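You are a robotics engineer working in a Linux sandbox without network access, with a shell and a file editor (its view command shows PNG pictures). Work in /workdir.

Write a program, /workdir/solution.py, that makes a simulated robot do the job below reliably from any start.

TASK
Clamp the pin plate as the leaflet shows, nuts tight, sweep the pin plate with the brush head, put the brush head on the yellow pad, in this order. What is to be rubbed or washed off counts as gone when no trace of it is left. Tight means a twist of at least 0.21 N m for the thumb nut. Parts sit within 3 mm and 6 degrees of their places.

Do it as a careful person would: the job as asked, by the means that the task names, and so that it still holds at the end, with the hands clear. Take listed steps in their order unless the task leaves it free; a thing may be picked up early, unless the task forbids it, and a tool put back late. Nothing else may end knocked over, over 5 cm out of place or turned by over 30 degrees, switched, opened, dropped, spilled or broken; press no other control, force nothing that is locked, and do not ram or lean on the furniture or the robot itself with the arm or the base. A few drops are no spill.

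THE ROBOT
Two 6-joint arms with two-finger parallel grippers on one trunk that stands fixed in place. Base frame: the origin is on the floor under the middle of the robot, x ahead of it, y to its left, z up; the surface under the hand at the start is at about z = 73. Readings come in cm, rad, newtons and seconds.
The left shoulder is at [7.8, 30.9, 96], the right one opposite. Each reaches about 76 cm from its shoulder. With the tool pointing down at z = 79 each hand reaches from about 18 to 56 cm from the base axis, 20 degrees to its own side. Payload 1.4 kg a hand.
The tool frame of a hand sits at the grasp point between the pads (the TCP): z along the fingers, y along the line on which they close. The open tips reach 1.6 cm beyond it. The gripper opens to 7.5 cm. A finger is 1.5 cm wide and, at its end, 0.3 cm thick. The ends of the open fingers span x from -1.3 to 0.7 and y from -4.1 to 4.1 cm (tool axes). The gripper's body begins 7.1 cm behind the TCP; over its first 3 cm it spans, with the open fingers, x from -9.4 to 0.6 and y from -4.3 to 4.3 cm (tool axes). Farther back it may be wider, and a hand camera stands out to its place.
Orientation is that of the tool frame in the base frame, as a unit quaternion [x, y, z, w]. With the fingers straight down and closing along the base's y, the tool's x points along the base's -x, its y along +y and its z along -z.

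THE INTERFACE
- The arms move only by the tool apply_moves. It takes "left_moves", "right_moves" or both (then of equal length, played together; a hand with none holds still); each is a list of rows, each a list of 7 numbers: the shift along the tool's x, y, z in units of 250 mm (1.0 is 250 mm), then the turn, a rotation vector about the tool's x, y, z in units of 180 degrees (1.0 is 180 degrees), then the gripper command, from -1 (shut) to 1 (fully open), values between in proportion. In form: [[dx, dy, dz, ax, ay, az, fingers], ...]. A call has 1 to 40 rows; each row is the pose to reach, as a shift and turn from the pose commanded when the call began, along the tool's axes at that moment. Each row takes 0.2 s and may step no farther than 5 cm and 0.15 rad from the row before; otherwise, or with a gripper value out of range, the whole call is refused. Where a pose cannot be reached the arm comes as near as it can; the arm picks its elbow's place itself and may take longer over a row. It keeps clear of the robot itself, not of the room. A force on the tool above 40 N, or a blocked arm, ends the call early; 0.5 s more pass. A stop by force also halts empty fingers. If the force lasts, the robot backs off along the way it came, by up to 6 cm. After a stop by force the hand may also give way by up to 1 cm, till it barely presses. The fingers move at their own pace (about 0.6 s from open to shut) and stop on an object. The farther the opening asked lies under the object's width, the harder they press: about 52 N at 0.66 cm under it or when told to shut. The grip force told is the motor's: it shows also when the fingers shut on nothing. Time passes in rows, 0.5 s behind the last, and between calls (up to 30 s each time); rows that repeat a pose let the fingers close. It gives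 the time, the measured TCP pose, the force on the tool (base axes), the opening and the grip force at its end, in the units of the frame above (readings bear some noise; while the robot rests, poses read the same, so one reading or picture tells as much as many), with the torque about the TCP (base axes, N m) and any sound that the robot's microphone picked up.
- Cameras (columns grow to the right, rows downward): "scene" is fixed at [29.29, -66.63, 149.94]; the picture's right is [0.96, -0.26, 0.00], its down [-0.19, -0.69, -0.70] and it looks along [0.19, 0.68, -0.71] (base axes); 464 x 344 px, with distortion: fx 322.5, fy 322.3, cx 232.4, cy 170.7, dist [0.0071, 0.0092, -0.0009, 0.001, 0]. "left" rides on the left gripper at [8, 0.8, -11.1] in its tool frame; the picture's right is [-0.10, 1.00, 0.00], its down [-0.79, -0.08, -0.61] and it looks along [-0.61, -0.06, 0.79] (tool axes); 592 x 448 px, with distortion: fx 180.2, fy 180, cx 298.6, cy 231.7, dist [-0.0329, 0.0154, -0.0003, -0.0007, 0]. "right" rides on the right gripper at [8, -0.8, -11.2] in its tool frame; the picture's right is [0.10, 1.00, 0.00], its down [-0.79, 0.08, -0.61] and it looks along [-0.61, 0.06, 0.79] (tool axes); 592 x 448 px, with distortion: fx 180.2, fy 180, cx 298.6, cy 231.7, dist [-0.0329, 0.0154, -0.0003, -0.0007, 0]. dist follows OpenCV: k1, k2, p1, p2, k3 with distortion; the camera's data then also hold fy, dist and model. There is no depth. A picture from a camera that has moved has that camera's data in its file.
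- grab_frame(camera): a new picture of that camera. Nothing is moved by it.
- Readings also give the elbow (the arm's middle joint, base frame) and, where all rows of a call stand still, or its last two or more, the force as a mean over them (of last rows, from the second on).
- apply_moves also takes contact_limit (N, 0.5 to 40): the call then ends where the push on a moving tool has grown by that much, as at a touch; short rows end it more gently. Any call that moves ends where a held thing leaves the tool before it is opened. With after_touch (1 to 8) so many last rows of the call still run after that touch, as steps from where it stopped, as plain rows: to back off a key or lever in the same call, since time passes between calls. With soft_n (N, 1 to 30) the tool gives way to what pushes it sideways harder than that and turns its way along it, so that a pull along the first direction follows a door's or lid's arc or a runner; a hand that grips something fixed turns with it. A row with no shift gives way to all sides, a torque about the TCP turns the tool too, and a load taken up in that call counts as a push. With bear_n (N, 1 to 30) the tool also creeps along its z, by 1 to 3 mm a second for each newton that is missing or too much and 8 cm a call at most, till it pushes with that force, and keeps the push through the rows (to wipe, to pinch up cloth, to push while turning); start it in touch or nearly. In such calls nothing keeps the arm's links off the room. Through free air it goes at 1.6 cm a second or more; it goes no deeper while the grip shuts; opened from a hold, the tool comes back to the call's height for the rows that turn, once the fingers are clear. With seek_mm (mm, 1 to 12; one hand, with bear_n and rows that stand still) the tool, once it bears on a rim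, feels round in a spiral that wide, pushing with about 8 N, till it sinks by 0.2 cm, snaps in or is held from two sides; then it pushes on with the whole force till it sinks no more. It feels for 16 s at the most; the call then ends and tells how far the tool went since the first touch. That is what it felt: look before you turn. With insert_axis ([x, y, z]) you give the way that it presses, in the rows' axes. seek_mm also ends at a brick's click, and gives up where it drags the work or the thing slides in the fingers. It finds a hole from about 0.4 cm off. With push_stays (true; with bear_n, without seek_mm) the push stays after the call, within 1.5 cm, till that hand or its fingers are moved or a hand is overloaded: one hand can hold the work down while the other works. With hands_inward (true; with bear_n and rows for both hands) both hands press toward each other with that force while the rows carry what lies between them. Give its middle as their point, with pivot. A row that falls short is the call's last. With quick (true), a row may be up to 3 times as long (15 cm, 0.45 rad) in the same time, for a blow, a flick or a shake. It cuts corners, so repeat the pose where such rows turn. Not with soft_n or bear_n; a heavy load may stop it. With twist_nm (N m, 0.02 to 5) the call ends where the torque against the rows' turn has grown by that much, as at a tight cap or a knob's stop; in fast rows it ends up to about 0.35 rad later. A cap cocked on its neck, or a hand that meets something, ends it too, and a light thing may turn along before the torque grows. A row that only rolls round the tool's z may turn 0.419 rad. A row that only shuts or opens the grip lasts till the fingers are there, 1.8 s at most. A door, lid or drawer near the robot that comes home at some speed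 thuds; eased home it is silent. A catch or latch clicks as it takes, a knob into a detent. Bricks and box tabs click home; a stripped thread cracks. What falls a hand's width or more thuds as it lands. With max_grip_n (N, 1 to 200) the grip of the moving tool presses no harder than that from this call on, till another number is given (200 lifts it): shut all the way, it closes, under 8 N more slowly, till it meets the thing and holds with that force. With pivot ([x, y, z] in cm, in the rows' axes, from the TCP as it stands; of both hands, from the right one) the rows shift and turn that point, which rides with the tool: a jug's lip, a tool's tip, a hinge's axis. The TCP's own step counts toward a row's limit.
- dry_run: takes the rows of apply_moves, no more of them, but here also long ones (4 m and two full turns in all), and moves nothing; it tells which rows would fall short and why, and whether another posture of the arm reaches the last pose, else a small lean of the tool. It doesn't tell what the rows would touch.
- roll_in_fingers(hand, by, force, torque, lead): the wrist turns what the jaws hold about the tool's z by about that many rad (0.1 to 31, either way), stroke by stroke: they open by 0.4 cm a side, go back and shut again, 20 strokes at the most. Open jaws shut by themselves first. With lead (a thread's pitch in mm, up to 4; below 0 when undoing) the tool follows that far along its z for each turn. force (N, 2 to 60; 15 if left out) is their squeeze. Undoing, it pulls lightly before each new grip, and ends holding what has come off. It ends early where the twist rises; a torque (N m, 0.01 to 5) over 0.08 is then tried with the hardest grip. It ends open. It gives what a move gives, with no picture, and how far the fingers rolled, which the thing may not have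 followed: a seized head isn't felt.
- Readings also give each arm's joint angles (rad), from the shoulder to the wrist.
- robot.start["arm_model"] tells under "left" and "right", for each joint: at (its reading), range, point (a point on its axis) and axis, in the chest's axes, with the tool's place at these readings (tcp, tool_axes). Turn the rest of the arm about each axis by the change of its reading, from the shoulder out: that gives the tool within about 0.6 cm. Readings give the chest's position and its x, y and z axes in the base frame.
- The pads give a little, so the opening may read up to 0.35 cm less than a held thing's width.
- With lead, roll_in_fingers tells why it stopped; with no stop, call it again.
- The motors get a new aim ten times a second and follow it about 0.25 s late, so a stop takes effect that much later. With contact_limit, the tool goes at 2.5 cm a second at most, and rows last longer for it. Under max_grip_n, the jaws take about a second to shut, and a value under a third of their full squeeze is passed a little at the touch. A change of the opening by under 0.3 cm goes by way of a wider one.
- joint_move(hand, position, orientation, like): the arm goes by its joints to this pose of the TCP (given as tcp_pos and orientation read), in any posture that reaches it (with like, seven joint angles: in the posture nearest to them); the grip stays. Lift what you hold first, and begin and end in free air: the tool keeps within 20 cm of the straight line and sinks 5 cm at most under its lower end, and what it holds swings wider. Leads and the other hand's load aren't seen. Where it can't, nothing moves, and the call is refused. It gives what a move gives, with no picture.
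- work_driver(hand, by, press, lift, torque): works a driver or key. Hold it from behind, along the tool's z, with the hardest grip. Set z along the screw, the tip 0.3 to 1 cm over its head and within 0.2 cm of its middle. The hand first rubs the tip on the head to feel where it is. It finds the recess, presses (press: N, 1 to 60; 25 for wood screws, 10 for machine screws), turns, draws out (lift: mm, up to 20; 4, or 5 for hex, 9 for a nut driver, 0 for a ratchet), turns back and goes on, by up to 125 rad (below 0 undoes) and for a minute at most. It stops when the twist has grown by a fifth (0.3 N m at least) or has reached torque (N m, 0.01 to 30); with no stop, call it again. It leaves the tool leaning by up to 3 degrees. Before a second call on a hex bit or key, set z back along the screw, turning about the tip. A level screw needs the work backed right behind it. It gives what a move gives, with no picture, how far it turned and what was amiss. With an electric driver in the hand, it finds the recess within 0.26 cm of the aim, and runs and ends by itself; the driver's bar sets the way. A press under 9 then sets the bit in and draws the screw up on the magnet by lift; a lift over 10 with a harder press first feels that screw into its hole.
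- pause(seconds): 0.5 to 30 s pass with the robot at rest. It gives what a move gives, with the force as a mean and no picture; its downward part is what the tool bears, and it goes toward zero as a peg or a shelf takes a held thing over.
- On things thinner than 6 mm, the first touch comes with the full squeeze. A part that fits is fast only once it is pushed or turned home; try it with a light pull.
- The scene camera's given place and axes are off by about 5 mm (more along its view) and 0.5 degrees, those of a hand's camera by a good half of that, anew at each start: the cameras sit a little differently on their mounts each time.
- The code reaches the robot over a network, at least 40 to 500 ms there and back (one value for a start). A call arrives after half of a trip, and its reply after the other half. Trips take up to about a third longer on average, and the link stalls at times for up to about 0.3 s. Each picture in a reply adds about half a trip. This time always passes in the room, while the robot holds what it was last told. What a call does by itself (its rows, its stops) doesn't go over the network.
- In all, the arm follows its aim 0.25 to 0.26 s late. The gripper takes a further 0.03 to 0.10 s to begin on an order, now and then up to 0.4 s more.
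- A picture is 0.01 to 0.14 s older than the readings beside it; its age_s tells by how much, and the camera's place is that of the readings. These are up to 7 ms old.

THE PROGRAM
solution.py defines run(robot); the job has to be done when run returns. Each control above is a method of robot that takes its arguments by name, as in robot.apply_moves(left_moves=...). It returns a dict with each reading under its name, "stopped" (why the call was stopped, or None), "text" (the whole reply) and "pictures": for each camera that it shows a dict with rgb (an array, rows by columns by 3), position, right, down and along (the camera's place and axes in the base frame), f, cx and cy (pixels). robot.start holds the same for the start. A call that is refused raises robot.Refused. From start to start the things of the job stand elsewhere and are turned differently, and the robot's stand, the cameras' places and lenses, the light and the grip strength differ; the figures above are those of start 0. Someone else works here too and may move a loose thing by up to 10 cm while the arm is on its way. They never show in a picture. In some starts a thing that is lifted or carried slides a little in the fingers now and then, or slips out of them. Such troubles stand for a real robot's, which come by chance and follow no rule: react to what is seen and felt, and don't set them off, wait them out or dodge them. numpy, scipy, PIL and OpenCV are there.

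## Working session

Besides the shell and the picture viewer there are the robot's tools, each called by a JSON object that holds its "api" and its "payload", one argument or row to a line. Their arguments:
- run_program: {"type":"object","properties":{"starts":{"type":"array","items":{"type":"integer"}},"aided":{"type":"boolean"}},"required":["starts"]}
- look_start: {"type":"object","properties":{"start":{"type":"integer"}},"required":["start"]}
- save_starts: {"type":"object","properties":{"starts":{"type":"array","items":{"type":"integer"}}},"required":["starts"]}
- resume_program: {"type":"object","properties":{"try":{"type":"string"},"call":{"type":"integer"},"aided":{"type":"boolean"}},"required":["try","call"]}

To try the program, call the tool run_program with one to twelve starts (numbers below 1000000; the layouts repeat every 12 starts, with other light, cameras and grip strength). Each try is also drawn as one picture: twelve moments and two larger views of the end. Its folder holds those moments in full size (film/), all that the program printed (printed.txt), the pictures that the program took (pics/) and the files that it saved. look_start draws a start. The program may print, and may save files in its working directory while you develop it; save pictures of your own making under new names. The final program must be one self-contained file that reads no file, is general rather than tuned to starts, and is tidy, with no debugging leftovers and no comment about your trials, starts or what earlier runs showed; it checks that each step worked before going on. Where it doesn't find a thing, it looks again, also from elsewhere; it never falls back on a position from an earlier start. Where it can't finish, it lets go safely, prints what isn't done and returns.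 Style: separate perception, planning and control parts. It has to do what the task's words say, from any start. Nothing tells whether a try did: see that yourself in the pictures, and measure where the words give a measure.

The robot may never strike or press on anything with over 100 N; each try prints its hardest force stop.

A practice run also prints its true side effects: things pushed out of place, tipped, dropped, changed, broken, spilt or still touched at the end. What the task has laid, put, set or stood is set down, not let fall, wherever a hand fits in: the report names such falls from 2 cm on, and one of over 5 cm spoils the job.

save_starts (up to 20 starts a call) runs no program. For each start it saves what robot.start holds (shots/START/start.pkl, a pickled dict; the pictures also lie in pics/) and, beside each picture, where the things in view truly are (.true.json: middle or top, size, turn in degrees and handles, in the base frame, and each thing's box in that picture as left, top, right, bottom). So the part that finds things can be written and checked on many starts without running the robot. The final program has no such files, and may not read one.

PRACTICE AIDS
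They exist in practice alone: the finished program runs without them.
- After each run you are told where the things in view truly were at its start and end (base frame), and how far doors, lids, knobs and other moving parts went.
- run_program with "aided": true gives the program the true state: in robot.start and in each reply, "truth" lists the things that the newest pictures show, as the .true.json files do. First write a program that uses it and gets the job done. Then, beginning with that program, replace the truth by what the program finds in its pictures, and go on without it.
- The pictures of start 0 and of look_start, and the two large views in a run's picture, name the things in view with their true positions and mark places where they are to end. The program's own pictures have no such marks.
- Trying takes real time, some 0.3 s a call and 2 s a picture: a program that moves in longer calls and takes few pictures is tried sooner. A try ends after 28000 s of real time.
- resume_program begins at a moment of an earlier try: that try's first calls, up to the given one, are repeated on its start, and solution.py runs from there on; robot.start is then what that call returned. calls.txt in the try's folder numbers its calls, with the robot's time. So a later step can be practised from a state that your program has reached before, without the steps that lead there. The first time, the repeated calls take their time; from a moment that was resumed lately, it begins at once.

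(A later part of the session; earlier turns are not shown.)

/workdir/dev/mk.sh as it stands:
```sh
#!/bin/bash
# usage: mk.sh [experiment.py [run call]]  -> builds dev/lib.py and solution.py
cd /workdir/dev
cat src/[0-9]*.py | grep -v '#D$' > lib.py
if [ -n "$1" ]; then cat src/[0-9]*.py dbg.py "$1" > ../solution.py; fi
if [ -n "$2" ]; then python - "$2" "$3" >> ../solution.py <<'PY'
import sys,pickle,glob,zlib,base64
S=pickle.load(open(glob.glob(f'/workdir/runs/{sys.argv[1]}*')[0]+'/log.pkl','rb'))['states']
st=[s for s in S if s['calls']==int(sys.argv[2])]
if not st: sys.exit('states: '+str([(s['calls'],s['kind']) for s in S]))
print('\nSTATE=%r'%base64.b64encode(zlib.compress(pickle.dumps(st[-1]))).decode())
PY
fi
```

```bash
cd /workdir/dev; cp -r src src_bak5; ./mk.sh e0.py; cd ..; python -c "import solution; print('ok')"
```

```text
ok
```

{"api": "run_program", "payload": {
  "starts": [36,37,38,39,40,41,42,43,44,45,46,47],
  "aided": true
}}

```text
start 36: the program ran to its end; ended at 1154 s after 597 calls; force stops 0; side effects: jig nut0 is still touched; picture: runs/026_start36/film.png
truly, at the start (base frame, cm): locating pin middle [58.3, 30.7, 75.6], turned 150.0 degrees; locating pin middle [52.3, 35.0, 75.6], turned 34.0 degrees; rest button middle [27.8, 19.7, 74.2], turned -18.0 degrees; rest button middle [64.1, 13.7, 74.2], turned 35.0 degrees; stop pin middle [52.8, 44.5, 74.9], turned -1.0 degrees; stop pin middle [64.7, 2.2, 74.9], turned 43.0 degrees; pin plate middle [56.5, -24.8, 74.7], turned -90.0 degrees; heel post middle [61.8, -11.2, 75.5], turned 66.0 degrees; buffer sleeve middle [49.0, -30.0, 75.1], turned -90.0 degrees; strap clamp middle [43.1, -20.4, 74.4], turned 90.0 degrees; thick washer middle [37.4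, -19.0, 74.8], turned -90.0 degrees; heel post middle [66.0, -2.2, 75.5], turned 174.0 degrees; buffer sleeve middle [54.2, -37.5, 75.1], turned -123.0 degrees; strap clamp middle [66.4, -22.4, 73.6], turned 81.0 degrees; thick washer middle [37.4, -24.5, 74.8], turned -90.0 degrees; thumb nut middle [37.4, -30.0, 74.6], turned -90.0 degrees
truly, at the end (base frame, cm): locating pin middle [45.8, 7.9, 77.4], turned 15.0 degrees; stop pin middle [51.2, 4.8, 77.5], turned -53.0 degrees; stop pin middle [51.2, -0.8, 77.5], turned 50.0 degrees; pin plate middle [47.3, 2.1, 78.9], turned -90.0 degrees; heel post middle [47.3, -11.3, 78.1], turned 132.0 degrees; buffer sleeve middle [47.4, -8.1, 78.1], turned -6.0 degrees; strap clamp middle [47.3, -8.8, 80.4], turned -90.0 degrees; thick washer middle [47.3, -8.1, 81.3], turned -132.0 degrees; strap clamp middle [47.3, 12.8, 80.4], turned 90.0 degrees; thick washer middle [47.4, 12.3, 81.3], turned -63.0 degrees; thumb nut middle [47.3, 12.2, 83.0], turned 88.0 degrees; thumb nut middle [47.3, -8.2, 83.0], turned -46.0 degrees; yellow pad top [56.3, 36.5, 73.8], turned -90.0 degrees; slotted fixture table middle [47.3, 2.0, 78.5], turned -90.0 degrees; fixture kit board middle [44.8, 2.0, 74.0], turned -90.0 degrees; lens case middle [44.1, -54.7, 74.5], turned -90.0 degrees
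Setback: the buffer sleeve does not go into its place.
Setback: no strap clamp was found that a hand can take.
Setback: no strap clamp was found that a hand can take.
n_nuts
    tighten(self.hands, nut)
    ~~~~~~~^^^^^^^^^^^^^^^^^
  File "solution.py", line 2393, in tighten
    arm.idle_twists += [arm.twist] * (free and height > 0.15)
                       ~~~~~~~~~~~~^~~~~~~~~~~~~~~~~~~~~~~~~~
TypeError: can't multiply sequence by non-int of type 'numpy.bool'

start 37: the simulator could not run this start; take another

start 38: the program ran to its end; ended at 1171 s after 512 calls; force stops 0; side effects: jig nut0 is still touched; picture: runs/026_start38/film.png
truly, at the start (base frame, cm): locating pin middle [49.9, 42.9, 75.6], turned -118.0 degrees; locating pin middle [54.2, 50.3, 74.8], turned 153.0 degrees; rest button middle [46.7, 42.9, 75.0], turned -138.0 degrees; rest button middle [49.8, 28.1, 75.0], turned 3.0 degrees; stop pin middle [66.6, 25.4, 74.9], turned 108.0 degrees; stop pin middle [38.8, 41.5, 75.7], turned 159.0 degrees; pin plate middle [56.5, -24.8, 74.7], turned -90.0 degrees; heel post middle [58.3, 1.2, 76.3], turned -6.0 degrees; buffer sleeve middle [50.4, -33.9, 74.6], turned 136.0 degrees; strap clamp middle [43.1, -20.4, 74.4], turned 90.0 degrees; thick washer middle [37.4, -19.0, 74.8], turned -90.0 degrees; heel post middle [51.4, -30.1, 74.9], turned -171.0 degrees; buffer sleeve middle [65.3, -16.3, 74.3], turned -54.0 degrees; strap clamp middle [43.1, -33.1, 74.4], turned -90.0 degrees; thick washer middle [37.4, -24.5, 74.8], turned -90.0 degrees; thumb nut middle [37.4, -30.0, 74.6], turned -90.0 degrees
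truly, at the end (base frame, cm): locating pin middle [45.8, 7.9, 77.4], turned -151.0 degrees; stop pin middle [51.2, -0.8, 77.5], turned 80.0 degrees; stop pin middle [51.2, 4.8, 77.5], turned 116.0 degrees; pin plate middle [47.4, 2.1, 78.9], turned -90.0 degrees; heel post middle [47.3, -11.4, 78.1], turned 58.0 degrees; buffer sleeve middle [47.4, -8.3, 78.1], turned 174.0 degrees; strap clamp middle [47.3, -8.7, 80.4], turned -90.0 degrees; thick washer middle [47.3, -8.1, 81.3], turned -103.0 degrees; heel post middle [47.3, 15.4, 78.1], turned -168.0 degrees; strap clamp middle [47.3, 12.8, 80.4], turned 90.0 degrees; thick washer middle [47.4, 12.2, 81.3], turned -62.0 degrees; thumb nut middle [47.3, 12.2, 83.0], turned 87.0 degrees; thumb nut middle [47.3, -8.2, 83.0], turned -87.0 degrees; brush head middle [67.5, 9.6, 74.9], turned 115.0 degrees; yellow pad top [56.3, 36.5, 73.8], turned -90.0 degrees; slotted fixture table middle [47.3, 2.0, 78.5], turned -90.0 degrees
Setback: the right hand was stopped on its way.
Setback: the strap clamp slipped out of the fingers.
n_nuts
    tighten(self.hands, nut)
    ~~~~~~~^^^^^^^^^^^^^^^^^
  File "solution.py", line 2393, in tighten
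    arm.idle_twists += [arm.twist] * (free and height > 0.15)
                       ~~~~~~~~~~~~^~~~~~~~~~~~~~~~~~~~~~~~~~
TypeError: can't multiply sequence by non-int of type 'numpy.bool'

start 39: the program ran to its end; ended at 176 s after 94 calls; force stops 3, the hardest at 51 N; side effects: none; picture: runs/026_start39/film.png
truly, at the start (base frame, cm): locating pin middle [54.0, 32.9, 75.6], turned 38.0 degrees; locating pin middle [58.5, 31.7, 75.6], turned -172.0 degrees; rest button middle [44.3, 42.4, 74.2], turned -36.0 degrees; rest button middle [66.3, 17.7, 73.7], turned -81.0 degrees; stop pin middle [50.7, 21.3, 75.7], turned -61.0 degrees; stop pin middle [57.4, 28.2, 75.7], turned -147.0 degrees; pin plate middle [56.5, -29.8, 74.7], turned -90.0 degrees; heel post middle [58.3, -14.6, 76.3], turned 126.0 degrees; buffer sleeve middle [49.0, -35.0, 75.1], turned -90.0 degrees; strap clamp middle [43.1, -25.4, 74.4], turned 90.0 degrees; thick washer middle [37.4, -24.0, 74.8], turned -90.0 degrees; heel post middle [63.5, -14.6, 75.5], turned 64.0 degrees; buffer sleeve middle [66.2, -27.2, 74.3], turned -147.0 degrees; strap clamp middle [50.0, -41.7, 74.4], turned 72.0 degrees; thick washer middle [37.4, -29.5, 74.8], turned -90.0 degrees; thumb nut middle [37.4, -35.0, 74.6], turned -90.0 degrees
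truly, at the end (base frame, cm): locating pin middle [54.0, 32.9, 75.6], turned 38.0 degrees; locating pin middle [58.5, 31.7, 75.6], turned -172.0 degrees; rest button middle [42.1, 4.1, 77.5], turned -126.0 degrees; stop pin middle [50.7, 21.3, 75.7], turned -61.0 degrees; stop pin middle [57.4, 28.2, 75.7], turned -147.0 degrees; pin plate middle [56.5, -29.8, 74.7], turned -90.0 degrees; heel post middle [58.3, -14.6, 76.3], turned 126.0 degrees; buffer sleeve middle [49.0, -35.0, 75.1], turned -90.0 degrees; strap clamp middle [43.1, -25.4, 74.4], turned 90.0 degrees; thick washer middle [37.4, -24.0, 74.8], turned -90.0 degrees; heel post middle [63.5, -14.6, 75.5], turned 64.0 degrees; buffer sleeve middle [66.2, -27.2, 74.3], turned -147.0 degrees; strap clamp middle [50.0, -41.7, 74.4], turned 72.0 degrees; thick washer middle [37.4, -29.5, 74.8], turned -90.0 degrees; thumb nut middle [37.4, -35.0, 74.6], turned -90.0 degrees; thumb nut middle [37.4, -41.2, 74.6], turned -90.0 degrees
Setback: the right hand was stopped on its way.
Setback: the right hand was stopped on its way.
Setback: the right hand was stopped on its way.
Setback: the right hand was stopped on its way.
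Setback: the right hand was stopped on its way.
Setback: the right hand was stopped on its way.
Setback: the right hand was stopped on its way.
Setback: the right hand was stopped on its way.
Setback: the right hand was stopped on its way.
Setback: the right hand was stopped on its way.
Setback: the right hand was stopped on its way.
Setback: the right hand was stopped on its way.
Setback: the right hand was stopped on its way.
Setback: the right hand was stopped on its way.
Setback: the right hand was stopped on its way.
Setback: the right hand was stopped on its way.
Setback: the right hand was stopped on its way.
Setback: the right hand was stopped on its way.
Setback: the right hand was stopped on its way.
Not done: fit each rest button; fit each locating pin; fit each stop pin; fit each heel post; fit each buffer sleeve; fit each pin plate; fit each strap clamp; fit each thick washer; fit each thumb nut; tighten the thumb nuts; sweep the pin plate; put the brush head on the pad.

start 40: the program ran to its end; ended at 1041 s after 422 calls; force stops 0; side effects: jig nut1 is still touched; picture: runs/026_start40/film.png
truly, at the start (base frame, cm): locating pin middle [60.5, 11.3, 75.6], turned 172.0 degrees; locating pin middle [65.7, 18.2, 74.8], turned 68.0 degrees; rest button middle [51.0, 43.3, 75.0], turned -36.0 degrees; stop pin middle [40.9, 42.7, 75.7], turned -35.0 degrees; stop pin middle [59.1, -0.2, 75.7], turned -124.0 degrees; pin plate middle [56.5, -24.8, 74.7], turned -90.0 degrees; heel post middle [48.1, -27.4, 76.3], turned -95.0 degrees; buffer sleeve middle [66.1, -8.7, 74.3], turned 121.0 degrees; strap clamp middle [43.1, -20.4, 74.4], turned 90.0 degrees; thick washer middle [37.4, -19.0, 74.8], turned -90.0 degrees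; heel post middle [65.1, -27.1, 75.5], turned -54.0 degrees; buffer sleeve middle [48.8, -39.1, 75.1], turned 120.0 degrees; strap clamp middle [43.1, -33.1, 74.4], turned -90.0 degrees; thick washer middle [37.4, -24.5, 74.8], turned -90.0 degrees; thumb nut middle [37.4, -30.0, 74.6], turned -90.0 degrees; thumb nut middle [60.5, -12.3, 74.6], turned 153.0 degrees
truly, at the end (base frame, cm): locating pin middle [45.8, 7.8, 77.4], turned 170.0 degrees; stop pin middle [51.2, 4.8, 77.5], turned -86.0 degrees; stop pin middle [51.2, -0.8, 77.5], turned -130.0 degrees; pin plate middle [47.4, 2.0, 78.9], turned -90.0 degrees; heel post middle [47.3, -11.4, 78.1], turned -10.0 degrees; strap clamp middle [47.3, 12.8, 80.4], turned 91.0 degrees; thick washer middle [47.3, -8.2, 81.3], turned -38.0 degrees; buffer sleeve middle [47.3, -8.3, 78.1], turned -150.0 degrees; strap clamp middle [47.4, -8.8, 80.4], turned -90.0 degrees; thick washer middle [47.4, 12.2, 81.3], turned -77.0 degrees; thumb nut middle [47.3, -8.2, 83.0], turned -65.0 degrees; thumb nut middle [47.3, 12.2, 83.0], turned -72.0 degrees; brush head middle [56.2, 35.8, 78.3], turned 46.0 degrees; slotted fixture table middle [47.3, 2.0, 78.5], turned -90.0 degrees; fixture kit board middle [44.8, 2.0, 74.0], turned -90.0 degrees; lens case middle [44.1, -54.7, 74.5], turned -90.0 degrees
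Setback: the thumb nut is not in its place.
n_nuts
    tighten(self.hands, nut)
    ~~~~~~~^^^^^^^^^^^^^^^^^
  File "solution.py", line 2393, in tighten
    arm.idle_twists += [arm.twist] * (free and height > 0.15)
                       ~~~~~~~~~~~~^~~~~~~~~~~~~~~~~~~~~~~~~~
TypeError: can't multiply sequence by non-int of type 'numpy.bool'

start 41: the simulator could not run this start; take another

start 42: the program ran to its end; ended at 318 s after 127 calls; force stops 0; side effects: none; picture: runs/026_start42/film.png
truly, at the start (base frame, cm): locating pin middle [45.0, 36.4, 75.6], turned 109.0 degrees; locating pin middle [55.2, 44.5, 74.8], turned -80.0 degrees; rest button middle [58.0, 34.6, 75.0], turned -71.0 degrees; rest button middle [32.6, 40.0, 74.2], turned 106.0 degrees; stop pin middle [64.5, 24.1, 74.0], turned 89.0 degrees; stop pin middle [53.2, 19.4, 75.7], turned -59.0 degrees; pin plate middle [56.5, -29.8, 74.7], turned -90.0 degrees; heel post middle [66.3, -26.1, 75.5], turned -35.0 degrees; buffer sleeve middle [65.0, -20.6, 74.3], turned -16.0 degrees; strap clamp middle [43.1, -25.4, 74.4], turned 90.0 degrees; thick washer middle [37.4, -24.0, 74.8], turned -90.0 degrees; heel post middle [59.1, -15.8, 76.3], turned 167.0 degrees; buffer sleeve middle [64.5, -15.3, 74.3], turned -78.0 degrees; strap clamp middle [50.8, -44.7, 74.4], turned 160.0 degrees; thick washer middle [37.4, -29.5, 74.8], turned -90.0 degrees; thumb nut middle [37.4, -35.0, 74.6], turned -90.0 degrees
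truly, at the end (base frame, cm): locating pin middle [45.0, 36.4, 75.6], turned 109.0 degrees; locating pin middle [55.2, 44.5, 74.8], turned -80.0 degrees; rest button middle [58.0, 34.6, 75.0], turned -71.0 degrees; rest button middle [48.8, 2.8, 76.8], turned -54.0 degrees; stop pin middle [64.5, 24.1, 74.0], turned 89.0 degrees; stop pin middle [53.2, 19.4, 75.7], turned -59.0 degrees; pin plate middle [56.5, -29.8, 74.7], turned -90.0 degrees; heel post middle [66.3, -26.1, 75.5], turned -35.0 degrees; buffer sleeve middle [65.0, -20.6, 74.3], turned -16.0 degrees; strap clamp middle [43.1, -25.4, 74.4], turned 90.0 degrees; thick washer middle [37.4, -24.0, 74.8], turned -90.0 degrees; heel post middle [59.1, -15.8, 76.3], turned 167.0 degrees; buffer sleeve middle [64.5, -15.3, 74.3], turned -78.0 degrees; strap clamp middle [50.8, -44.7, 74.4], turned 160.0 degrees; thick washer middle [37.4, -29.5, 74.8], turned -90.0 degrees; thumb nut middle [37.4, -35.0, 74.6], turned -90.0 degrees
Setback: no rest button was found that a hand can take.
Setback: no rest button was found that a hand can take.
elf.fetch([goal for goal in goals if not goal.part])
  File "solution.py", line 2492, in fetch
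    describe(action)  #D
    ~~~~~~~~^^^^^^^^
  File "solution.py", line 2593, in describe
    if CTX['noplan']>2: raise KeyboardInterrupt
                        ^^^^^^^^^^^^^^^^^^^^^^^
KeyboardInterrupt

start 43: the simulator could not run this start; take another

start 44: the program ran to its end; ended at 1642 s after 703 calls; force stops 1, the hardest at 41 N; side effects: jig nut1 is still touched; picture: runs/026_start44/film.png
truly, at the start (base frame, cm): locating pin middle [50.4, 23.5, 75.6], turned 93.0 degrees; locating pin middle [64.1, 21.7, 74.8], turned 158.0 degrees; rest button middle [66.0, 7.7, 74.2], turned 122.0 degrees; rest button middle [56.7, 21.8, 75.0], turned 47.0 degrees; stop pin middle [58.5, 3.3, 75.7], turned 155.0 degrees; stop pin middle [46.7, 32.8, 75.7], turned -11.0 degrees; pin plate middle [56.5, -34.8, 74.7], turned -90.0 degrees; heel post middle [64.7, -9.2, 75.5], turned -46.0 degrees; buffer sleeve middle [49.0, -37.7, 75.1], turned -145.0 degrees; strap clamp middle [43.1, -30.4, 74.4], turned 90.0 degrees; thick washer middle [37.4, -29.0, 74.8], turned -90.0 degrees; heel post middle [65.2, -35.9, 75.5], turned 55.0 degrees; buffer sleeve middle [65.6, -24.9, 74.3], turned -111.0 degrees; strap clamp middle [43.1, -43.1, 74.4], turned -90.0 degrees; thick washer middle [37.4, -34.5, 74.8], turned -90.0 degrees; thumb nut middle [37.4, -40.0, 74.6], turned -90.0 degrees
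truly, at the end (base frame, cm): locating pin middle [45.9, -2.2, 77.4], turned -35.0 degrees; stop pin middle [51.2, -10.8, 77.5], turned 145.0 degrees; stop pin middle [51.3, -5.2, 77.5], turned -58.0 degrees; pin plate middle [47.4, -8.0, 78.9], turned 90.0 degrees; heel post middle [47.4, -21.4, 78.1], turned -12.0 degrees; buffer sleeve middle [47.3, -18.2, 78.1], turned -5.0 degrees; strap clamp middle [47.4, -18.8, 80.4], turned -89.0 degrees; thick washer middle [47.4, -18.2, 81.3], turned -82.0 degrees; heel post middle [47.4, 5.4, 78.1], turned 154.0 degrees; strap clamp middle [47.4, 2.8, 80.4], turned 89.0 degrees; thick washer middle [47.3, 2.2, 81.3], turned -45.0 degrees; thumb nut middle [47.3, -18.2, 83.0], turned -61.0 degrees; thumb nut middle [47.3, 2.2, 83.0], turned 108.0 degrees; brush head middle [53.3, 12.4, 78.3], turned -144.0 degrees; yellow pad top [56.3, 26.5, 73.8], turned -90.0 degrees; slotted fixture table middle [47.3, -8.0, 78.5], turned -90.0 degrees
Setback: something has moved.
Setback: the thumb nut is not in its place.
Setback: no thumb nut was found that a hand can take.
Setback: the thumb nut lies otherwise than it seemed.
Setback: the thumb nut lies otherwise than it seemed.
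Setback: something has moved.
Setback: the thumb nut does not go into its place.
Setback: the thumb nut is not in its place.
Setback: something has moved.
Setback: the right hand was stopped on its way.
n_nuts
    tighten(self.hands, nut)
    ~~~~~~~^^^^^^^^^^^^^^^^^
  File "solution.py", line 2393, in tighten
    arm.idle_twists += [arm.twist] * (free and height > 0.15)
                       ~~~~~~~~~~~~^~~~~~~~~~~~~~~~~~~~~~~~~~
TypeError: can't multiply sequence by non-int of type 'numpy.bool'

start 45: the simulator could not run this start; take another

start 46: the simulator could not run this start; take another

start 47: the simulator could not run this start; take another
```

```bash
cd /workdir; ls -d runs/026*; ls runs/026_start37 runs/026_start41 2>&1 | head; cd dev; python sm.py 026_start39 026_start42 | cut -c1-260
```

```text
runs/026_start36
runs/026_start37
runs/026_start38
runs/026_start39
runs/026_start40
runs/026_start41
runs/026_start42
runs/026_start43
runs/026_start44
runs/026_start45
runs/026_start46
runs/026_start47
runs/026_start37:
notes.txt
pics
printed.txt
solution.py

runs/026_start41:
notes.txt
pics
printed.txt
# 026_start39
 !!surveyed {}
30 p15 button l (19,21) 30>30 STOP ls0.26 ls0.28 ls0.28 ls0.25 ls0.25 ls0.24 |d1/10 L-0.12
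51 p25 button r (-5,6) 60>30 !stopped: stopped in row 3 (left hand): the arm was blocked (arm near t !the right hand was stopped on its way
55 p26 button r (-5,6) 60>30 !stopped: stopped in row 4 (left hand): the arm was blocked (arm near t !the right hand was stopped on its way
58 p27 button r (-5,6) 60>30 !stopped: stopped in row 3 (left hand): the arm was blocked (arm near t !the right hand was stopped on its way
67 p30 button r (-5,6) 60>30 !stopped: stopped in row 5 (right hand): the force on the tool passed i !the right hand was stopped on its way
72 p32 button r (-5,6) 60>30 !stopped: stopped in row 2 (left hand): the arm was blocked (arm near t !the right hand was stopped on its way
73 p32 button r (-5,6) 60>30 !stopped: stopped in row 6 (right hand): the force on the tool passed i !the right hand was stopped on its way
78 p34 button r (-5,6) 60>30 !stopped: stopped in row 2 (left hand): the arm was blocked (hand on so !the right hand was stopped on its way
79 p34 button r (-5,6) 60>30 !stopped: stopped in row 7 (right hand): the force on the tool passed i !the right hand was stopped on its way
84 p36 button r (-5,6) 60>30 !stopped: stopped in row 4 (left hand): the arm was blocked (forearm on !the right hand was stopped on its way
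85 p36 button r (-5,6) 60>30 !stopped: stopped in row 4 (right hand): the arm was blocked (hand on t !the right hand was stopped on its way
88 p36 button r (-5,6) 60>30 !stopped: stopped in row 4 (left hand): the arm was blocked (forearm on !the right hand was stopped on its way
89 p36 button r (-5,6) 60>30 !stopped: stopped in row 4 (right hand): the arm was blocked (hand on t !the right hand was stopped on its way
94 p36 == END t=176 real=368
# 026_start42
 !!surveyed {'brush head': 1}
30 p15 button l (-15,43) 5>5 |d0/2 L1.20 |d1/1 L0.77 R0.53 R0.91 |d1/2 L0.29 R0.15 ok0.19,0.88
67 p25 NO PLAN !no rest button was found that a hand can take !!surveyed {}
127 p53 NO PLAN !!CRASH Traceback (most recent call last):
```

```bash
cd /workdir/dev; python sm.py 026_start36 026_start38 026_start40 026_start44 | cut -c1-330
```

```text
# 026_start36
 !!surveyed {}
30 p15 button l (-19,18) 5>5 |d1/0 L0.02 ok0.51,0.37
49 p21 button l (17,12) 30>30 |d0/2 L0.03 ok0.52,0.51
67 p27 pin l (5,33) 0>0 |d0/0 L0.03 ok0.49,0.63
89 p33 pin l (11,29) 20>20 |d0/0 L0.02 ok0.45,0.48
111 p39 pin l (6,42) 15>15 |d1/0 L0.03 ok0.79,0.58
130 p45 pin l (17,0) 40>40 |d1/2 L0.04 ok0.47,0.58
150 p51 post r (14,-13) 25>25 |d1/1 L0.03 ok0.63,0.43
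169 p57 post r (19,-4) 45>45 |d2/1 L-0.00 ok0.16,0.69
190 p63 sleeve r (2,-32) 5>5 |d2/1 L0.02 ok0.46,0.61
210 p69 sleeve r (7,-40) 30>30 |d2/9 L6.46 |d0/2 L6.45 |d0/1 L6.09 |d0/1 L6.63 |d0/2 L6.47 |d0/0 L6.52 |d0/0 L5.25 R4.98 R4.98 |d0/0 L6.80 !the buffer sleeve does not go into its place !!set down buffer sleeve at [-13.4 10.5 2.2] tilt 180 !!sought ['buffer sleeve'] [-13.4 10.5 2.2] {}
284 p90 sleeve l (-13,11) 0>0 |d1/2 L0.04 ok0.34,0.60
304 p96 plate r (9,-27) 20>20 |d1/1 L0.01 ok0.38,0.56
326 p102 clamp r (-4,-22) 0>0 |d1/0 L0.12 ok0.70,0.62
346 p108 NO PLAN !no strap clamp was found that a hand can take !!surveyed {}
376 p122 SHOVE right strap clamp [ 19.14 -24.46 0.6 ] [ 17.79 -23.34 0.6 ] lean 35 hd 4 pit 35 jaw  !!shoved None mm [ 7.8 -3.3 2.5] deg [-1.1 -1.9 -0.2] !!sought ['strap clamp'] [ 17.8 -23.3 0.6] {}
389 p126 NO PLAN !no strap clamp was found that a hand can take !!surveyed {}
418 p140 SHOVE right strap clamp [ 17.73 -23.41 0.6 ] [ 18.1 -24.55 0.6 ] lean 35 hd 12 pit 35 jaw  !!shoved None mm [2.3 1.7 0.8] deg [ 0.3 -0.3 -0. ] !!sought ['strap clamp'] [ 18.1 -24.6 0.6] {}
430 p144 clamp r (18,-25) 20>20 STOP |d1/1 L0.01
447 p150 clamp l (-14,3) 5>5 |d1/1 L0.02 ok0.71,0.63
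466 p156 washer r (-10,-21) 0>0 |d3/4 L-0.24 ok0.55,0.34
486 p162 washer r (-10,-26) 30>30 |d2/2 L1.49 |d0/1 L1.91 |d0/0 L-0.13 ok0.52,0.35
522 p172 nut r (-10,-38) 5>5 |d0/3 L-0.03 ok0.79,0.39
542 p178 nut r (-10,-32) 30>30 |d2/9 L0.97 |d0/2 L0.85 |d0/2 L0.72 |d0/0 L1.11 |d0/1 L0.01 ok0.67,0.30 ok0.67,0.33
593 p195 == TIGHTEN left 32 !!h0.60 at [ 0. 10.2 9.8] tilt 0 | err mm [ 0. 0. -1.5] true tilt 0 !!CRASH Traceback (most recent call last):
# 026_start38
 !!surveyed {}
30 p15 button l (-1,41) 5>5 |d1/1 L-0.01 ok0.53,0.48
48 p21 button l (2,26) 0>0 |d1/2 L0.06 ok0.38,0.47
70 p27 pin l (3,41) 0>0 |d1/1 L0.01 ok0.50,0.43
91 p33 pin l (7,48) 20>20 |d5/3 L0.18 ok0.46,0.43
111 p39 pin l (-9,40) 10>10 |d0/1 L0.06 ok0.80,0.63
133 p45 pin l (19,23) 30>30 ls0.25 ls0.26 ls0.26 |d1/1 L0.06 ok0.54,0.49
158 p53 post r (11,-1) 30>30 |d4/1 L0.07 ok0.64,0.57
179 p59 post r (4,-32) 16>5 STOP |d2/3 L-0.18
198 p65 post l (-15,-2) 40>50 |d1/0 L0.02 ok0.29,0.44
223 p71 sleeve r (18,-18) 30>30 |d3/1 L6.42 |d0/0 L6.23 |d1/1 L6.52 |d1/1 L0.07 ok0.48,0.68
266 p83 sleeve r (3,-36) 5>5 STOP |1v d1/1 L-0.19
282 p87 sleeve l (-15,-3) 35>55 |d2/0 L6.51 |d0/1 L0.12 ok0.61,0.50
310 p95 plate r (9,-27) 20>20 |d1/1 L-0.00 ok0.38,0.54
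332 p101 clamp r (-4,-22) 5>5 |d3/0 L0.05 ok0.72,0.65
350 p107 clamp r (-4,-35) 20>20 STOP !stopped: stopped in row 2 (right hand): the held thing left the tool;  !the right hand was stopped on its way !!sought ['strap clamp'] [ -4.4 -35.2 3. ] {} !the strap clamp slipped out of the fingers
367 p112 clamp r (-4,-35) 20>20 STOP |1v d1/2 L0.09
381 p116 clamp l (-14,-6) 0>0 |d3/3 L3.57 |d3/4 L-0.03 ok0.45,0.66
408 p124 washer r (-10,-21) 0>0 |d0/1 L0.03 ok0.65,0.32
429 p130 washer r (-10,-26) 30>30 |d1/1 L1.75 |d1/1 L-0.17 ok0.44,0.26 ok0.54,0.39
462 p141 nut r (4,-40) 5>5 |d1/3 L0.07 ok0.80,0.34
479 p147 nut r (-10,-32) 30>30 |d1/3 L-0.02 ok0.74,0.22 ok0.63,0.39
508 p156 == TIGHTEN left 32 !!h0.65 at [ 0. 10.2 9.9] tilt 0 | err mm [ 0. 0. -1.] true tilt 0 !!CRASH Traceback (most recent call last):
# 026_start40
 !!surveyed {}
30 p15 button l (4,41) 5>5 |d1/1 L-0.00 ok0.55,0.69
48 p21 button l (11,14) 15>15 |d2/1 L-0.04 ok0.50,0.61
67 p27 pin l (13,9) 25>25 |d1/2 L0.04 ok0.48,0.67
86 p33 pin l (18,16) 30>30 |d1/1 L0.04 ok0.48,0.58
104 p39 pin l (-6,41) 10>10 |d1/3 L-0.03 ok0.80,0.71
124 p45 pin l (12,-2) 30>30 |d2/1 L0.03 ok0.52,0.63
142 p51 post r (1,-29) 0>0 |d2/2 L0.02 ok0.57,0.71
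164 p57 post r (18,-29) 40>40 |d0/1 L0.04 ok0.13,0.76
185 p63 sleeve r (2,-41) 5>5 |d1/5 L3.76 R0.01 ok0.44,0.69
205 p69 sleeve r (19,-11) 40>40 |d1/1 L6.30 |d0/1 L-0.02 ok0.67,0.48
229 p77 plate r (9,-27) 20>20 |d0/0 L-0.03 ok0.42,0.58
248 p83 clamp r (-4,-35) 0>0 |d1/1 L0.06 ok0.74,0.54
267 p89 clamp r (-4,-22) 0>0 STOP |d1/0 L0.04
285 p95 clamp l (-13,-6) 5>5 |d1/1 L0.05 ok0.72,0.70
304 p101 washer r (-10,-21) 0>0 |d1/0 L0.10 ok0.65,0.39
323 p107 washer r (-10,-26) 30>30 |d1/1 L-0.09 ok0.45,0.44
342 p113 nut r (-10,-32) 5>5 |d4/4 L0.69 |d0/2 L-0.00 ok0.80,0.42
368 p121 nut r (13,-14) 30>30 |d1/25 L-2.08 ok-0.73,0.20 ok-0.76,0.15 !!sought ['thumb nut'] [ 0. 10.2 10. ] {} !the thumb nut is not in its place
396 p130 nut l (-6,4) 10>10 |d1/4 L0.08 ok0.72,0.44
418 p136 == TIGHTEN left 32 !!h0.60 at [ 0. 10.2 9.8] tilt 0 | err mm [ 0. 0. -1.5] true tilt 0 !!CRASH Traceback (most recent call last):
# 026_start44
 !!surveyed {}
30 p15 button l (9,30) 15>15 |d1/1 L0.01 ok0.53,0.63
49 p21 button l (19,16) 50>50 |d1/1 L1.04 |d0/2 L0.97 |d0/0 L1.33 |d0/1 L0.03 ok0.49,0.79
90 p33 pin l (3,32) 5>5 |d0/2 L1.17 |d1/4 L-0.12 ok0.52,0.49
113 p41 pin l (17,30) 35>35 |d1/1 L0.04 ok0.47,0.59
135 p47 pin l (-1,41) 25>25 |d1/1 L-0.01 ok0.78,0.69
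156 p53 pin l (11,11) 35>35 |d2/0 L0.02 ok0.72,0.74
176 p59 post r (18,-28) 25>25 ls0.26 ls0.29 ls0.29 |d3/2 L1.16 |d1/1 L-0.01 ok-0.05,0.70 ok0.44,0.71
211 p72 post r (17,-1) 35>35 |d1/1 L0.05 ok0.62,0.54
230 p78 sleeve r (2,-30) 0>0 |d2/1 L-0.00 ok0.43,0.78
248 p84 sleeve r (18,-17) 30>30 |d2/2 L6.43 |d0/1 L6.38 |d1/2 L6.45 |d0/2 L3.94 R-0.10 ok0.54,0.65
286 p96 plate r (9,-27) 1>0 |d2/23 L0.08 ok0.37,0.63
307 p102 clamp r (-4,-22) 0>0 |d1/1 L0.08 ok0.74,0.71
327 p108 clamp r (-4,-35) 20>20 !!sought ['strap clamp'] [ -4.2 -35.1 1.4] {} !something has moved
336 p112 clamp r (1,-36) 20>20 |d1/1 L3.37 |d1/0 L0.10 ok0.69,0.80
362 p120 washer r (-10,-21) 0>0 |d1/3 L0.00 ok0.57,0.37
381 p126 washer r (-10,-26) 15>15 |d1/1 L-0.21 ok0.61,0.36
400 p132 nut r (-10,-32) 0>0 |d1/2 L0.01 ok0.76,0.45
419 p138 nut r (8,-40) 15>15 |d4/13 L-1.01 ok-0.86,0.15 ok-0.95,0.13 !!sought ['thumb nut'] [ 0. 10.2 10. ] {} !the thumb nut is not in its place
447 p147 NO PLAN !no thumb nut was found that a hand can take !!surveyed {}
476 p161 nut l (-2,12) 56>50 !the thumb nut lies otherwise than it seemed
478 p162 nut l (-2,12) 58>35 !the thumb nut lies otherwise than it seemed
480 p163 nut r (-3,12) 38>10 !!sought ['thumb nut'] [-2.7 11.6 5.2] {} !something has moved
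489 p167 nut l (-2,12) 60>60 |d5/0 L0.95 |d7/23 L1.60 |d8/26 L0.97 |d1/1 L0.90 |d0/0 L1.19 |d5/30 L1.16 |d3/32 L2.01 |d1/1 L1.51 !the thumb nut does not go into its place !!set down thumb nut at [-13. 9.9 2.2] tilt 66 !!sought ['thumb nut'] [-13. 9.9 2.2] {}
571 p188 nut l (-13,9) 10>10 |d4/8 L0.24 ok-0.62,0.15 ok-0.89,0.12 !!sought ['thumb nut'] [ 0. 10.2 10. ] {} !the thumb nut is not in its place
598 p197 nut l (-7,13) 40>50 STOP |d1/1 L0.01
616 p203 nut r (-15,-22) 30>60 !!sought ['thumb nut'] [-15.2 -21.5 2.2] {'thumb nut': 1} !something has moved !stopped: stopped in row 7 (left hand): the force on the tool passed it !the right hand was stopped on its way !!surveyed {}
657 p222 nut r (-15,-21) 35>55 |d2/4 L0.95 |d1/1 L0.81 |d0/1 L0.73 |d0/0 L-0.11 ok0.75,0.36
699 p234 == TIGHTEN left 31 !!h0.60 at [ 0. 10.2 9.8] tilt 0 !!CRASH Traceback (most recent call last):
```

```bash
cd /workdir/runs; for s in 37 41 43 45 46 47; do echo "## $s: $(ls 026_start$s | tr '\n' ' ') pics $(ls 026_start$s/pics | wc -l)"; ls -l --time-style=full-iso 026_start$s/notes.txt | awk '{print $7}'; cat 026_start$s/printed.txt | tail -5; tail -2 026_start$s/notes.txt | cut -c1-200; done; for s in 36 38 39 40 42 44; do ls -l --time-style=full-iso 026_start$s/notes.txt | awk '{print $7}'; grep '^ *[0-9]* p[0-9]* *== t' 026_start$s/notes.txt | tail -1 | cut -c1-60; done; free -m; df -h /workdir | tail -1
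```

```text
## 37: notes.txt pics printed.txt solution.py  pics 50
12:55:34.420984631
  56 p23  at grasp mm [ 0.2  0.4 -0.5] deg [ 0.1 -0.  -0.2]
  57 p23  shut 1.25 1.36
## 41: notes.txt pics printed.txt solution.py  pics 36
13:05:48.337010525
  32 p16  refit rest button merit 1.31 mm [-0.1 -0.2  0. ] deg [-0. -0. -0.] at [11.7 13.7  2. ] tilt 0 | err mm [-0.5 -0.1 -0. ] true tilt 0
  33 p16     settle [ 0.6 -0.9  2.4]
## 43: notes.txt pics printed.txt solution.py  pics 32
12:54:28.624981856
## 45: notes.txt pics printed.txt solution.py  pics 34
12:54:18.496981429
## 46: notes.txt pics printed.txt solution.py  pics 34
12:54:18.252981418
## 47: notes.txt pics printed.txt solution.py  pics 34
12:53:27.164979264
13:38:12.329092519
 542 p178 == t=1054 real=1744 thumb nut right 0.8 [ -9.9 -32
13:38:59.961094528
 479 p147 == t=1091 real=2499 thumb nut right 0.8 [ -9.9 -32
13:12:00.133026207
  92 p36  == t=168 real=351 rest button right 10.6 [-4.7  5.
13:32:09.145077201
 396 p130 == t=971 real=2246 thumb nut left 0.1 [-6.2  3.7  
13:14:06.537031538
 127 p53  == t=318 real=1139 NO PLAN
13:50:23.317123351
 657 p222 == t=1536 real=3253 thumb nut right 1.8 [-15.3 -21
               total        used        free      shared  buff/cache   available
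Mem:            3984         337        3568          13         304        3647
Swap:              0           0           0
/dev/vda        252G  3.6G   78G   5% /
```

```bash
cd /workdir/dev; python sm.py 026_start37 026_start41 026_start43 026_start45 026_start46 026_start47 | cut -c1-330
```

```text
# 026_start37
 !!surveyed {'strap clamp': 1}
30 p15 button l (4,36) 5>5 |d1/0 L-0.04 ok0.52,0.37
50 p21 button l (3,33) 5>5
# 026_start41
 !!surveyed {}
30 p15 button l (12,14) 20>20
# 026_start43
# 026_start45
# 026_start46
# 026_start47
```

```bash
dmesg 2>/dev/null | grep -i -E 'oom|killed' | tail -8 | cut -c1-220; cat /sys/fs/cgroup/memory.events 2>/dev/null; nproc; cd /workdir/dev; cat tdet.py | head -40
```

```text
2
from truthdb import *
PO=pickle.load(open('po.pkl','rb'))
def detect(V):
    F=find_furnishings(V);room=FLOOR.covered_with(F);allowed=(room.widened(.6).heights==FLOOR.widened(.6).heights)&TABLE.covers(Relief.PLACES)&(Relief.PLACES[...,0]<30)&(Relief.PLACES[...,1]<60)&(Relief.PLACES[...,1]>F[1][-1,1])
    S=Search(V,FLOOR,room);parts=[]
    for k in KINDS: parts+=S.find(k,k.count,allowed)
    return F,parts,S
if __name__=='__main__':
  for L in map(int,sys.argv[1:]):
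    V=load(f'011_start{24+L}');t=time.time();F,parts,S=detect(V);print('L',L,len(parts),f'{time.time()-t:.1f}s',F[0][0],F[1][-1],'min rating',np.round(min(p.rating for p in parts),2))
    pickle.dump((F,[(p.kind.name,p.pose) for p in parts]),open(f'det{L}.pkl','wb'))
    print('    brush',parts[0].pose[:3,3],parts[0].pose[:3,2]) if L in(1,2,5,7) else 0
    for p in parts:
        c=[(length(T[:3,3]-p.pose[:3,3]),T,tl) for n,T,tl in PO[L] if n==p.kind.name];tilt=np.degrees(np.arccos(p.pose[2,2].clip(-1,1)))
        d,T,tl=min(c,key=lambda e:e[0]) if c else (99,None,0)
        dt=abs(tilt-tl);dt=min(dt,abs(180-tilt-tl)) if p.kind.reversible else dt
        if (d>.15 and p.kind not in(NUT,BRUSH)) or (d<5 and d>.15) or (dt>3 and (d<5 or p.kind is not BRUSH)) or p.rating<.85: print('   ',p.kind.name,p.pose[:3,3],f'tilt {tilt:.0f} rating {p.rating:.2f}',f'err {d:.2f} true tilt {tl}' if d<5 else 'no truth')
    for n,T,tl in PO[L]:
        if not any(p.kind.name==n and length(T[:3,3]-p.pose[:3,3])<1 for p in parts): print('    MISSED',n,T[:3,3],tl)
```

```bash
cd /workdir/runs; sed -n 1,45p 026_start39/notes.txt | cut -c1-330; ls 026_start39/film | head -20
```

```text
  30 p15  !surveyed {}
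  30 p15  == t=49 real=166 rest button left 26.4 [19.1 20.7  0.7] lean 30 hd    9 pit  30 jaw   0 -> [-4.5  6.   4.5] lean 30 hd   -0 pit  30 jaw   0 STOP
  32 p16     low share 0.26 [-0.25  1.25  0.7   0.66 -0.19 -0.29]
  33 p17     low share 0.28 [-0.25  1.25  0.7   0.66 -0.19 -0.29]
  34 p18     low share 0.28 [-0.25  1.25  0.7   0.66 -0.19 -0.29]
  34 p18  refit rest button merit 1.54 mm [ 3.1  1.3 -0. ] deg [ 0.  -0.  -0.3] at [19.4 20.8  0.7] tilt 90 | err mm [ 3.8  1.3 -0.2] true tilt 90
  35 p18     settle [-0.4 -0.4  0.7]
  36 p18     settle [ 1.2 -0.3 -0.6]
  37 p19     low share 0.25 [-0.24  1.33  0.65  0.63 -0.19 -0.29]
  38 p20     low share 0.25 [-0.24  1.33  0.65  0.63 -0.19 -0.29]
  39 p21     low share 0.24 [-0.24  1.33  0.65  0.63 -0.19 -0.29]
  39 p21  refit rest button merit 1.09 mm [-0.   0.2  0. ] deg [ 0.  -0.   0.9] at [19.4 20.8  0.7] tilt 90 | err mm [ 3.8  1.5 -0.2] true tilt 90
  39 p21  at grasp mm [ 1.1 -0.2 -0.6] deg [-0.2 -0.2 -0.6]
  40 p21  shut 1.25 1.36
  42 p21     watch 3006 110 [  6. -12.  20.]
  45 p23    in hand 2 [0.29, 0.41] mm [ 1.1  0.1 -0.8] deg [-0.1 -9.7 -0.1] at [-4.8  6.   5.9] tilt 99 | err mm [ 1.6  0.1 -0.4] true tilt 89
  46 p23     settle [ 0.2  0.9 -0.7]
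  47 p23  lowered left -0.12 True [0.0, -0.9, 2.1] mm [ 0.6  0.4 -1.2] deg [ 0.2 -0.   0. ]
  51 p25  refit rest button merit 1.16 mm [-1.7 -1.  -0. ] deg [-0.   0.   0.3] at [-4.7  5.9  4.5] tilt 90 | err mm [ 1.3  0.  -0.2] true tilt 90
  51 p25  == t=108 real=241 rest button right 10.6 [-4.7  5.9  4.5] lean 60 hd    0 pit  60 jaw  -0 -> [-1.5 -5.8  3.7] lean 30 hd  120 pit -30 jaw   0 
  54 p26     low rest button 0.06 at [-4.7  5.9  4.5] tilt 90 | err mm [ 1.3  0.  -0.2] true tilt 90
  54 p26  refit rest button merit 0.45 mm [-0.2  0.3  0. ] deg [-0.  -0.  -9.2] at [-4.7  5.9  4.5] tilt 90 | err mm [ 1.   0.3 -0.2] true tilt 90
  55 p26        stopped: stopped in row 3 (left hand): the arm was blocked (arm near the other arm); the commanded pose is now the measured one 2.44 7.49
  55 p26  SETBACK the right hand was stopped on its way
  55 p26  == t=113 real=249 rest button right 10.6 [-4.7  5.9  4.5] lean 60 hd    0 pit  60 jaw  -0 -> [-1.5 -5.8  3.7] lean 30 hd  120 pit -30 jaw   0 
  57 p27     low rest button 0.08 at [-4.7  5.9  4.5] tilt 90 | err mm [ 1.3  0.  -0.2] true tilt 90
  57 p27  refit rest button merit 0.47 mm [ 0.  -0.1  0. ] deg [-0.  -0.  -5.3] at [-4.7  5.9  4.5] tilt 90 | err mm [ 1.3 -0.1 -0.2] true tilt 90
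  58 p27        stopped: stopped in row 4 (left hand): the arm was blocked (arm near the other arm); the commanded pose is now the measured one 2.44 7.49
  58 p27  SETBACK the right hand was stopped on its way
  58 p27  == t=118 real=256 rest button right 10.6 [-4.7  5.9  4.5] lean 60 hd    0 pit  60 jaw  -0 -> [-1.5 -5.8  3.7] lean 30 hd  120 pit -30 jaw   0 
  60 p28     low rest button 0.10 at [-4.7  5.9  4.5] tilt 90 | err mm [ 1.3  0.  -0.2] true tilt 90
  60 p28  refit rest button merit 0.42 mm [-0.2 -0.2  0. ] deg [-0.  -0.  -2.3] at [-4.7  5.9  4.5] tilt 90 | err mm [ 1.1 -0.2 -0.2] true tilt 90
  61 p28        stopped: stopped in row 3 (left hand): the arm was blocked (arm near the other arm); the commanded pose is now the measured one 2.44 7.49
  61 p28  SETBACK the right hand was stopped on its way
  61 p28  == t=121 real=263 rest button right 10.6 [-4.7  5.9  4.5] lean 60 hd    0 pit  60 jaw  -0 -> [-1.5 -5.8  3.7] lean 30 hd  120 pit -30 jaw   0 
  63 p29     low rest button 0.11 at [-4.7  5.9  4.5] tilt 90 | err mm [ 1.3  0.  -0.2] true tilt 90
  63 p29  refit rest button merit 0.48 mm [-0.3  0.9  0. ] deg [-0.  -0.  -6.7] at [-4.7  6.   4.5] tilt 90 | err mm [ 1.   0.9 -0.2] true tilt 90
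  64 p29        stopped: stopped in row 3 (left hand): the arm was blocked (arm near the other arm); the commanded pose is now the measured one 2.44 7.49
  64 p29  SETBACK the right hand was stopped on its way
  64 p29  == t=126 real=270 rest button right 10.6 [-4.7  5.9  4.5] lean 60 hd    0 pit  60 jaw  -0 -> [-1.5 -5.8  3.7] lean 30 hd  120 pit -30 jaw   0 
  66 p30     low rest button 0.09 at [-4.7  5.9  4.5] tilt 90 | err mm [ 1.3  0.  -0.2] true tilt 90
  66 p30  refit rest button merit 0.46 mm [-0.   0.2  0. ] deg [-0.  -0.  -7.9] at [-4.7  5.9  4.5] tilt 90 | err mm [ 1.3  0.2 -0.2] true tilt 90
  67 p30        stopped: stopped in row 3 (left hand): the arm was blocked (arm near the other arm); the commanded pose is now the measured one 2.44 7.49
  67 p30  SETBACK the right hand was stopped on its way
  67 p30  == t=129 real=277 rest button right 10.6 [-4.7  5.9  4.5] lean 60 hd    0 pit  60 jaw  -0 -> [-1.5 -5.8  3.7] lean 30 hd  120 pit -30 jaw   0 
00_0s.png
01_12s.png
02_24s.png
03_36s.png
04_49s.png
05_90s.png
06_105s.png
07_118s.png
08_131s.png
09_147s.png
10_166s.png
11_176s.png
```

View /workdir/runs/026_start39/film.png

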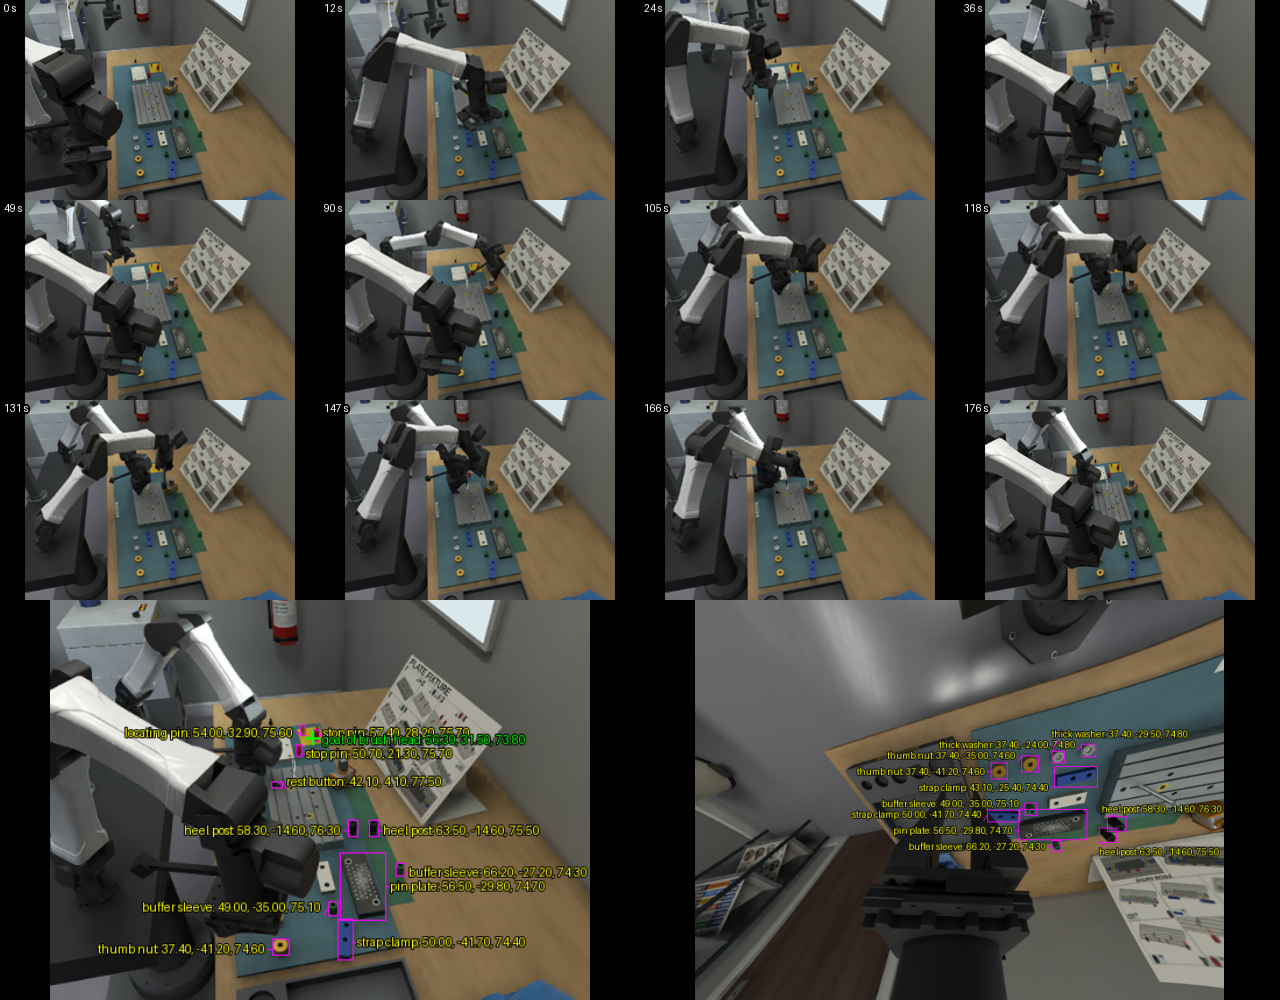

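```bash
cd /workdir/runs/026_start39; python -c "
import cv2,numpy as np
ims=[cv2.imread('film/'+f) for f in ['05_90s.png','06_105s.png','07_118s.png','08_131s.png','09_147s.png','10_166s.png']]
print(ims[0].shape)
cv2.imwrite('/workdir/pics/a.png',np.vstack([np.hstack(ims[:3]),np.hstack(ims[3:])]))"; sed -n 46,60p calls.txt | cut -c1-250; grep stopped notes.txt | cut -c1-260 | tail -9
```

```text
(400, 640, 3)
46 103.1 s apply_moves
47 105.4 s apply_moves
48 106.6 s apply_moves
49 107.7 s apply_moves
50 107.8 s grab_frame
51 108.1 s grab_frame
52 110.2 s apply_moves
53 111.6 s apply_moves
54 111.7 s grab_frame
55 113.2 s apply_moves
56 115.6 s apply_moves
57 115.8 s grab_frame
58 117.5 s apply_moves
59 119.5 s apply_moves
60 119.6 s grab_frame
  89 p36  SETBACK the right hand was stopped on its way
  90 p36        stopped: stopped in row 4 (right hand): the arm was blocked (hand on the other arm); the commanded pose is now the measured one 2.44 2.44
  90 p36  SETBACK the right hand was stopped on its way
  91 p36        stopped: stopped in row 4 (right hand): the arm was blocked (hand on the other arm); the commanded pose is now the measured one 2.44 2.44
  91 p36  SETBACK the right hand was stopped on its way
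  92 p36        stopped: stopped in row 4 (right hand): the arm was blocked (hand on the other arm); the commanded pose is now the measured one 2.44 2.44
  92 p36  SETBACK the right hand was stopped on its way
  93 p36        stopped: stopped in row 4 (right hand): the arm was blocked (hand on the other arm); the commanded pose is now the measured one 2.44 2.44
  93 p36  SETBACK the right hand was stopped on its way
```

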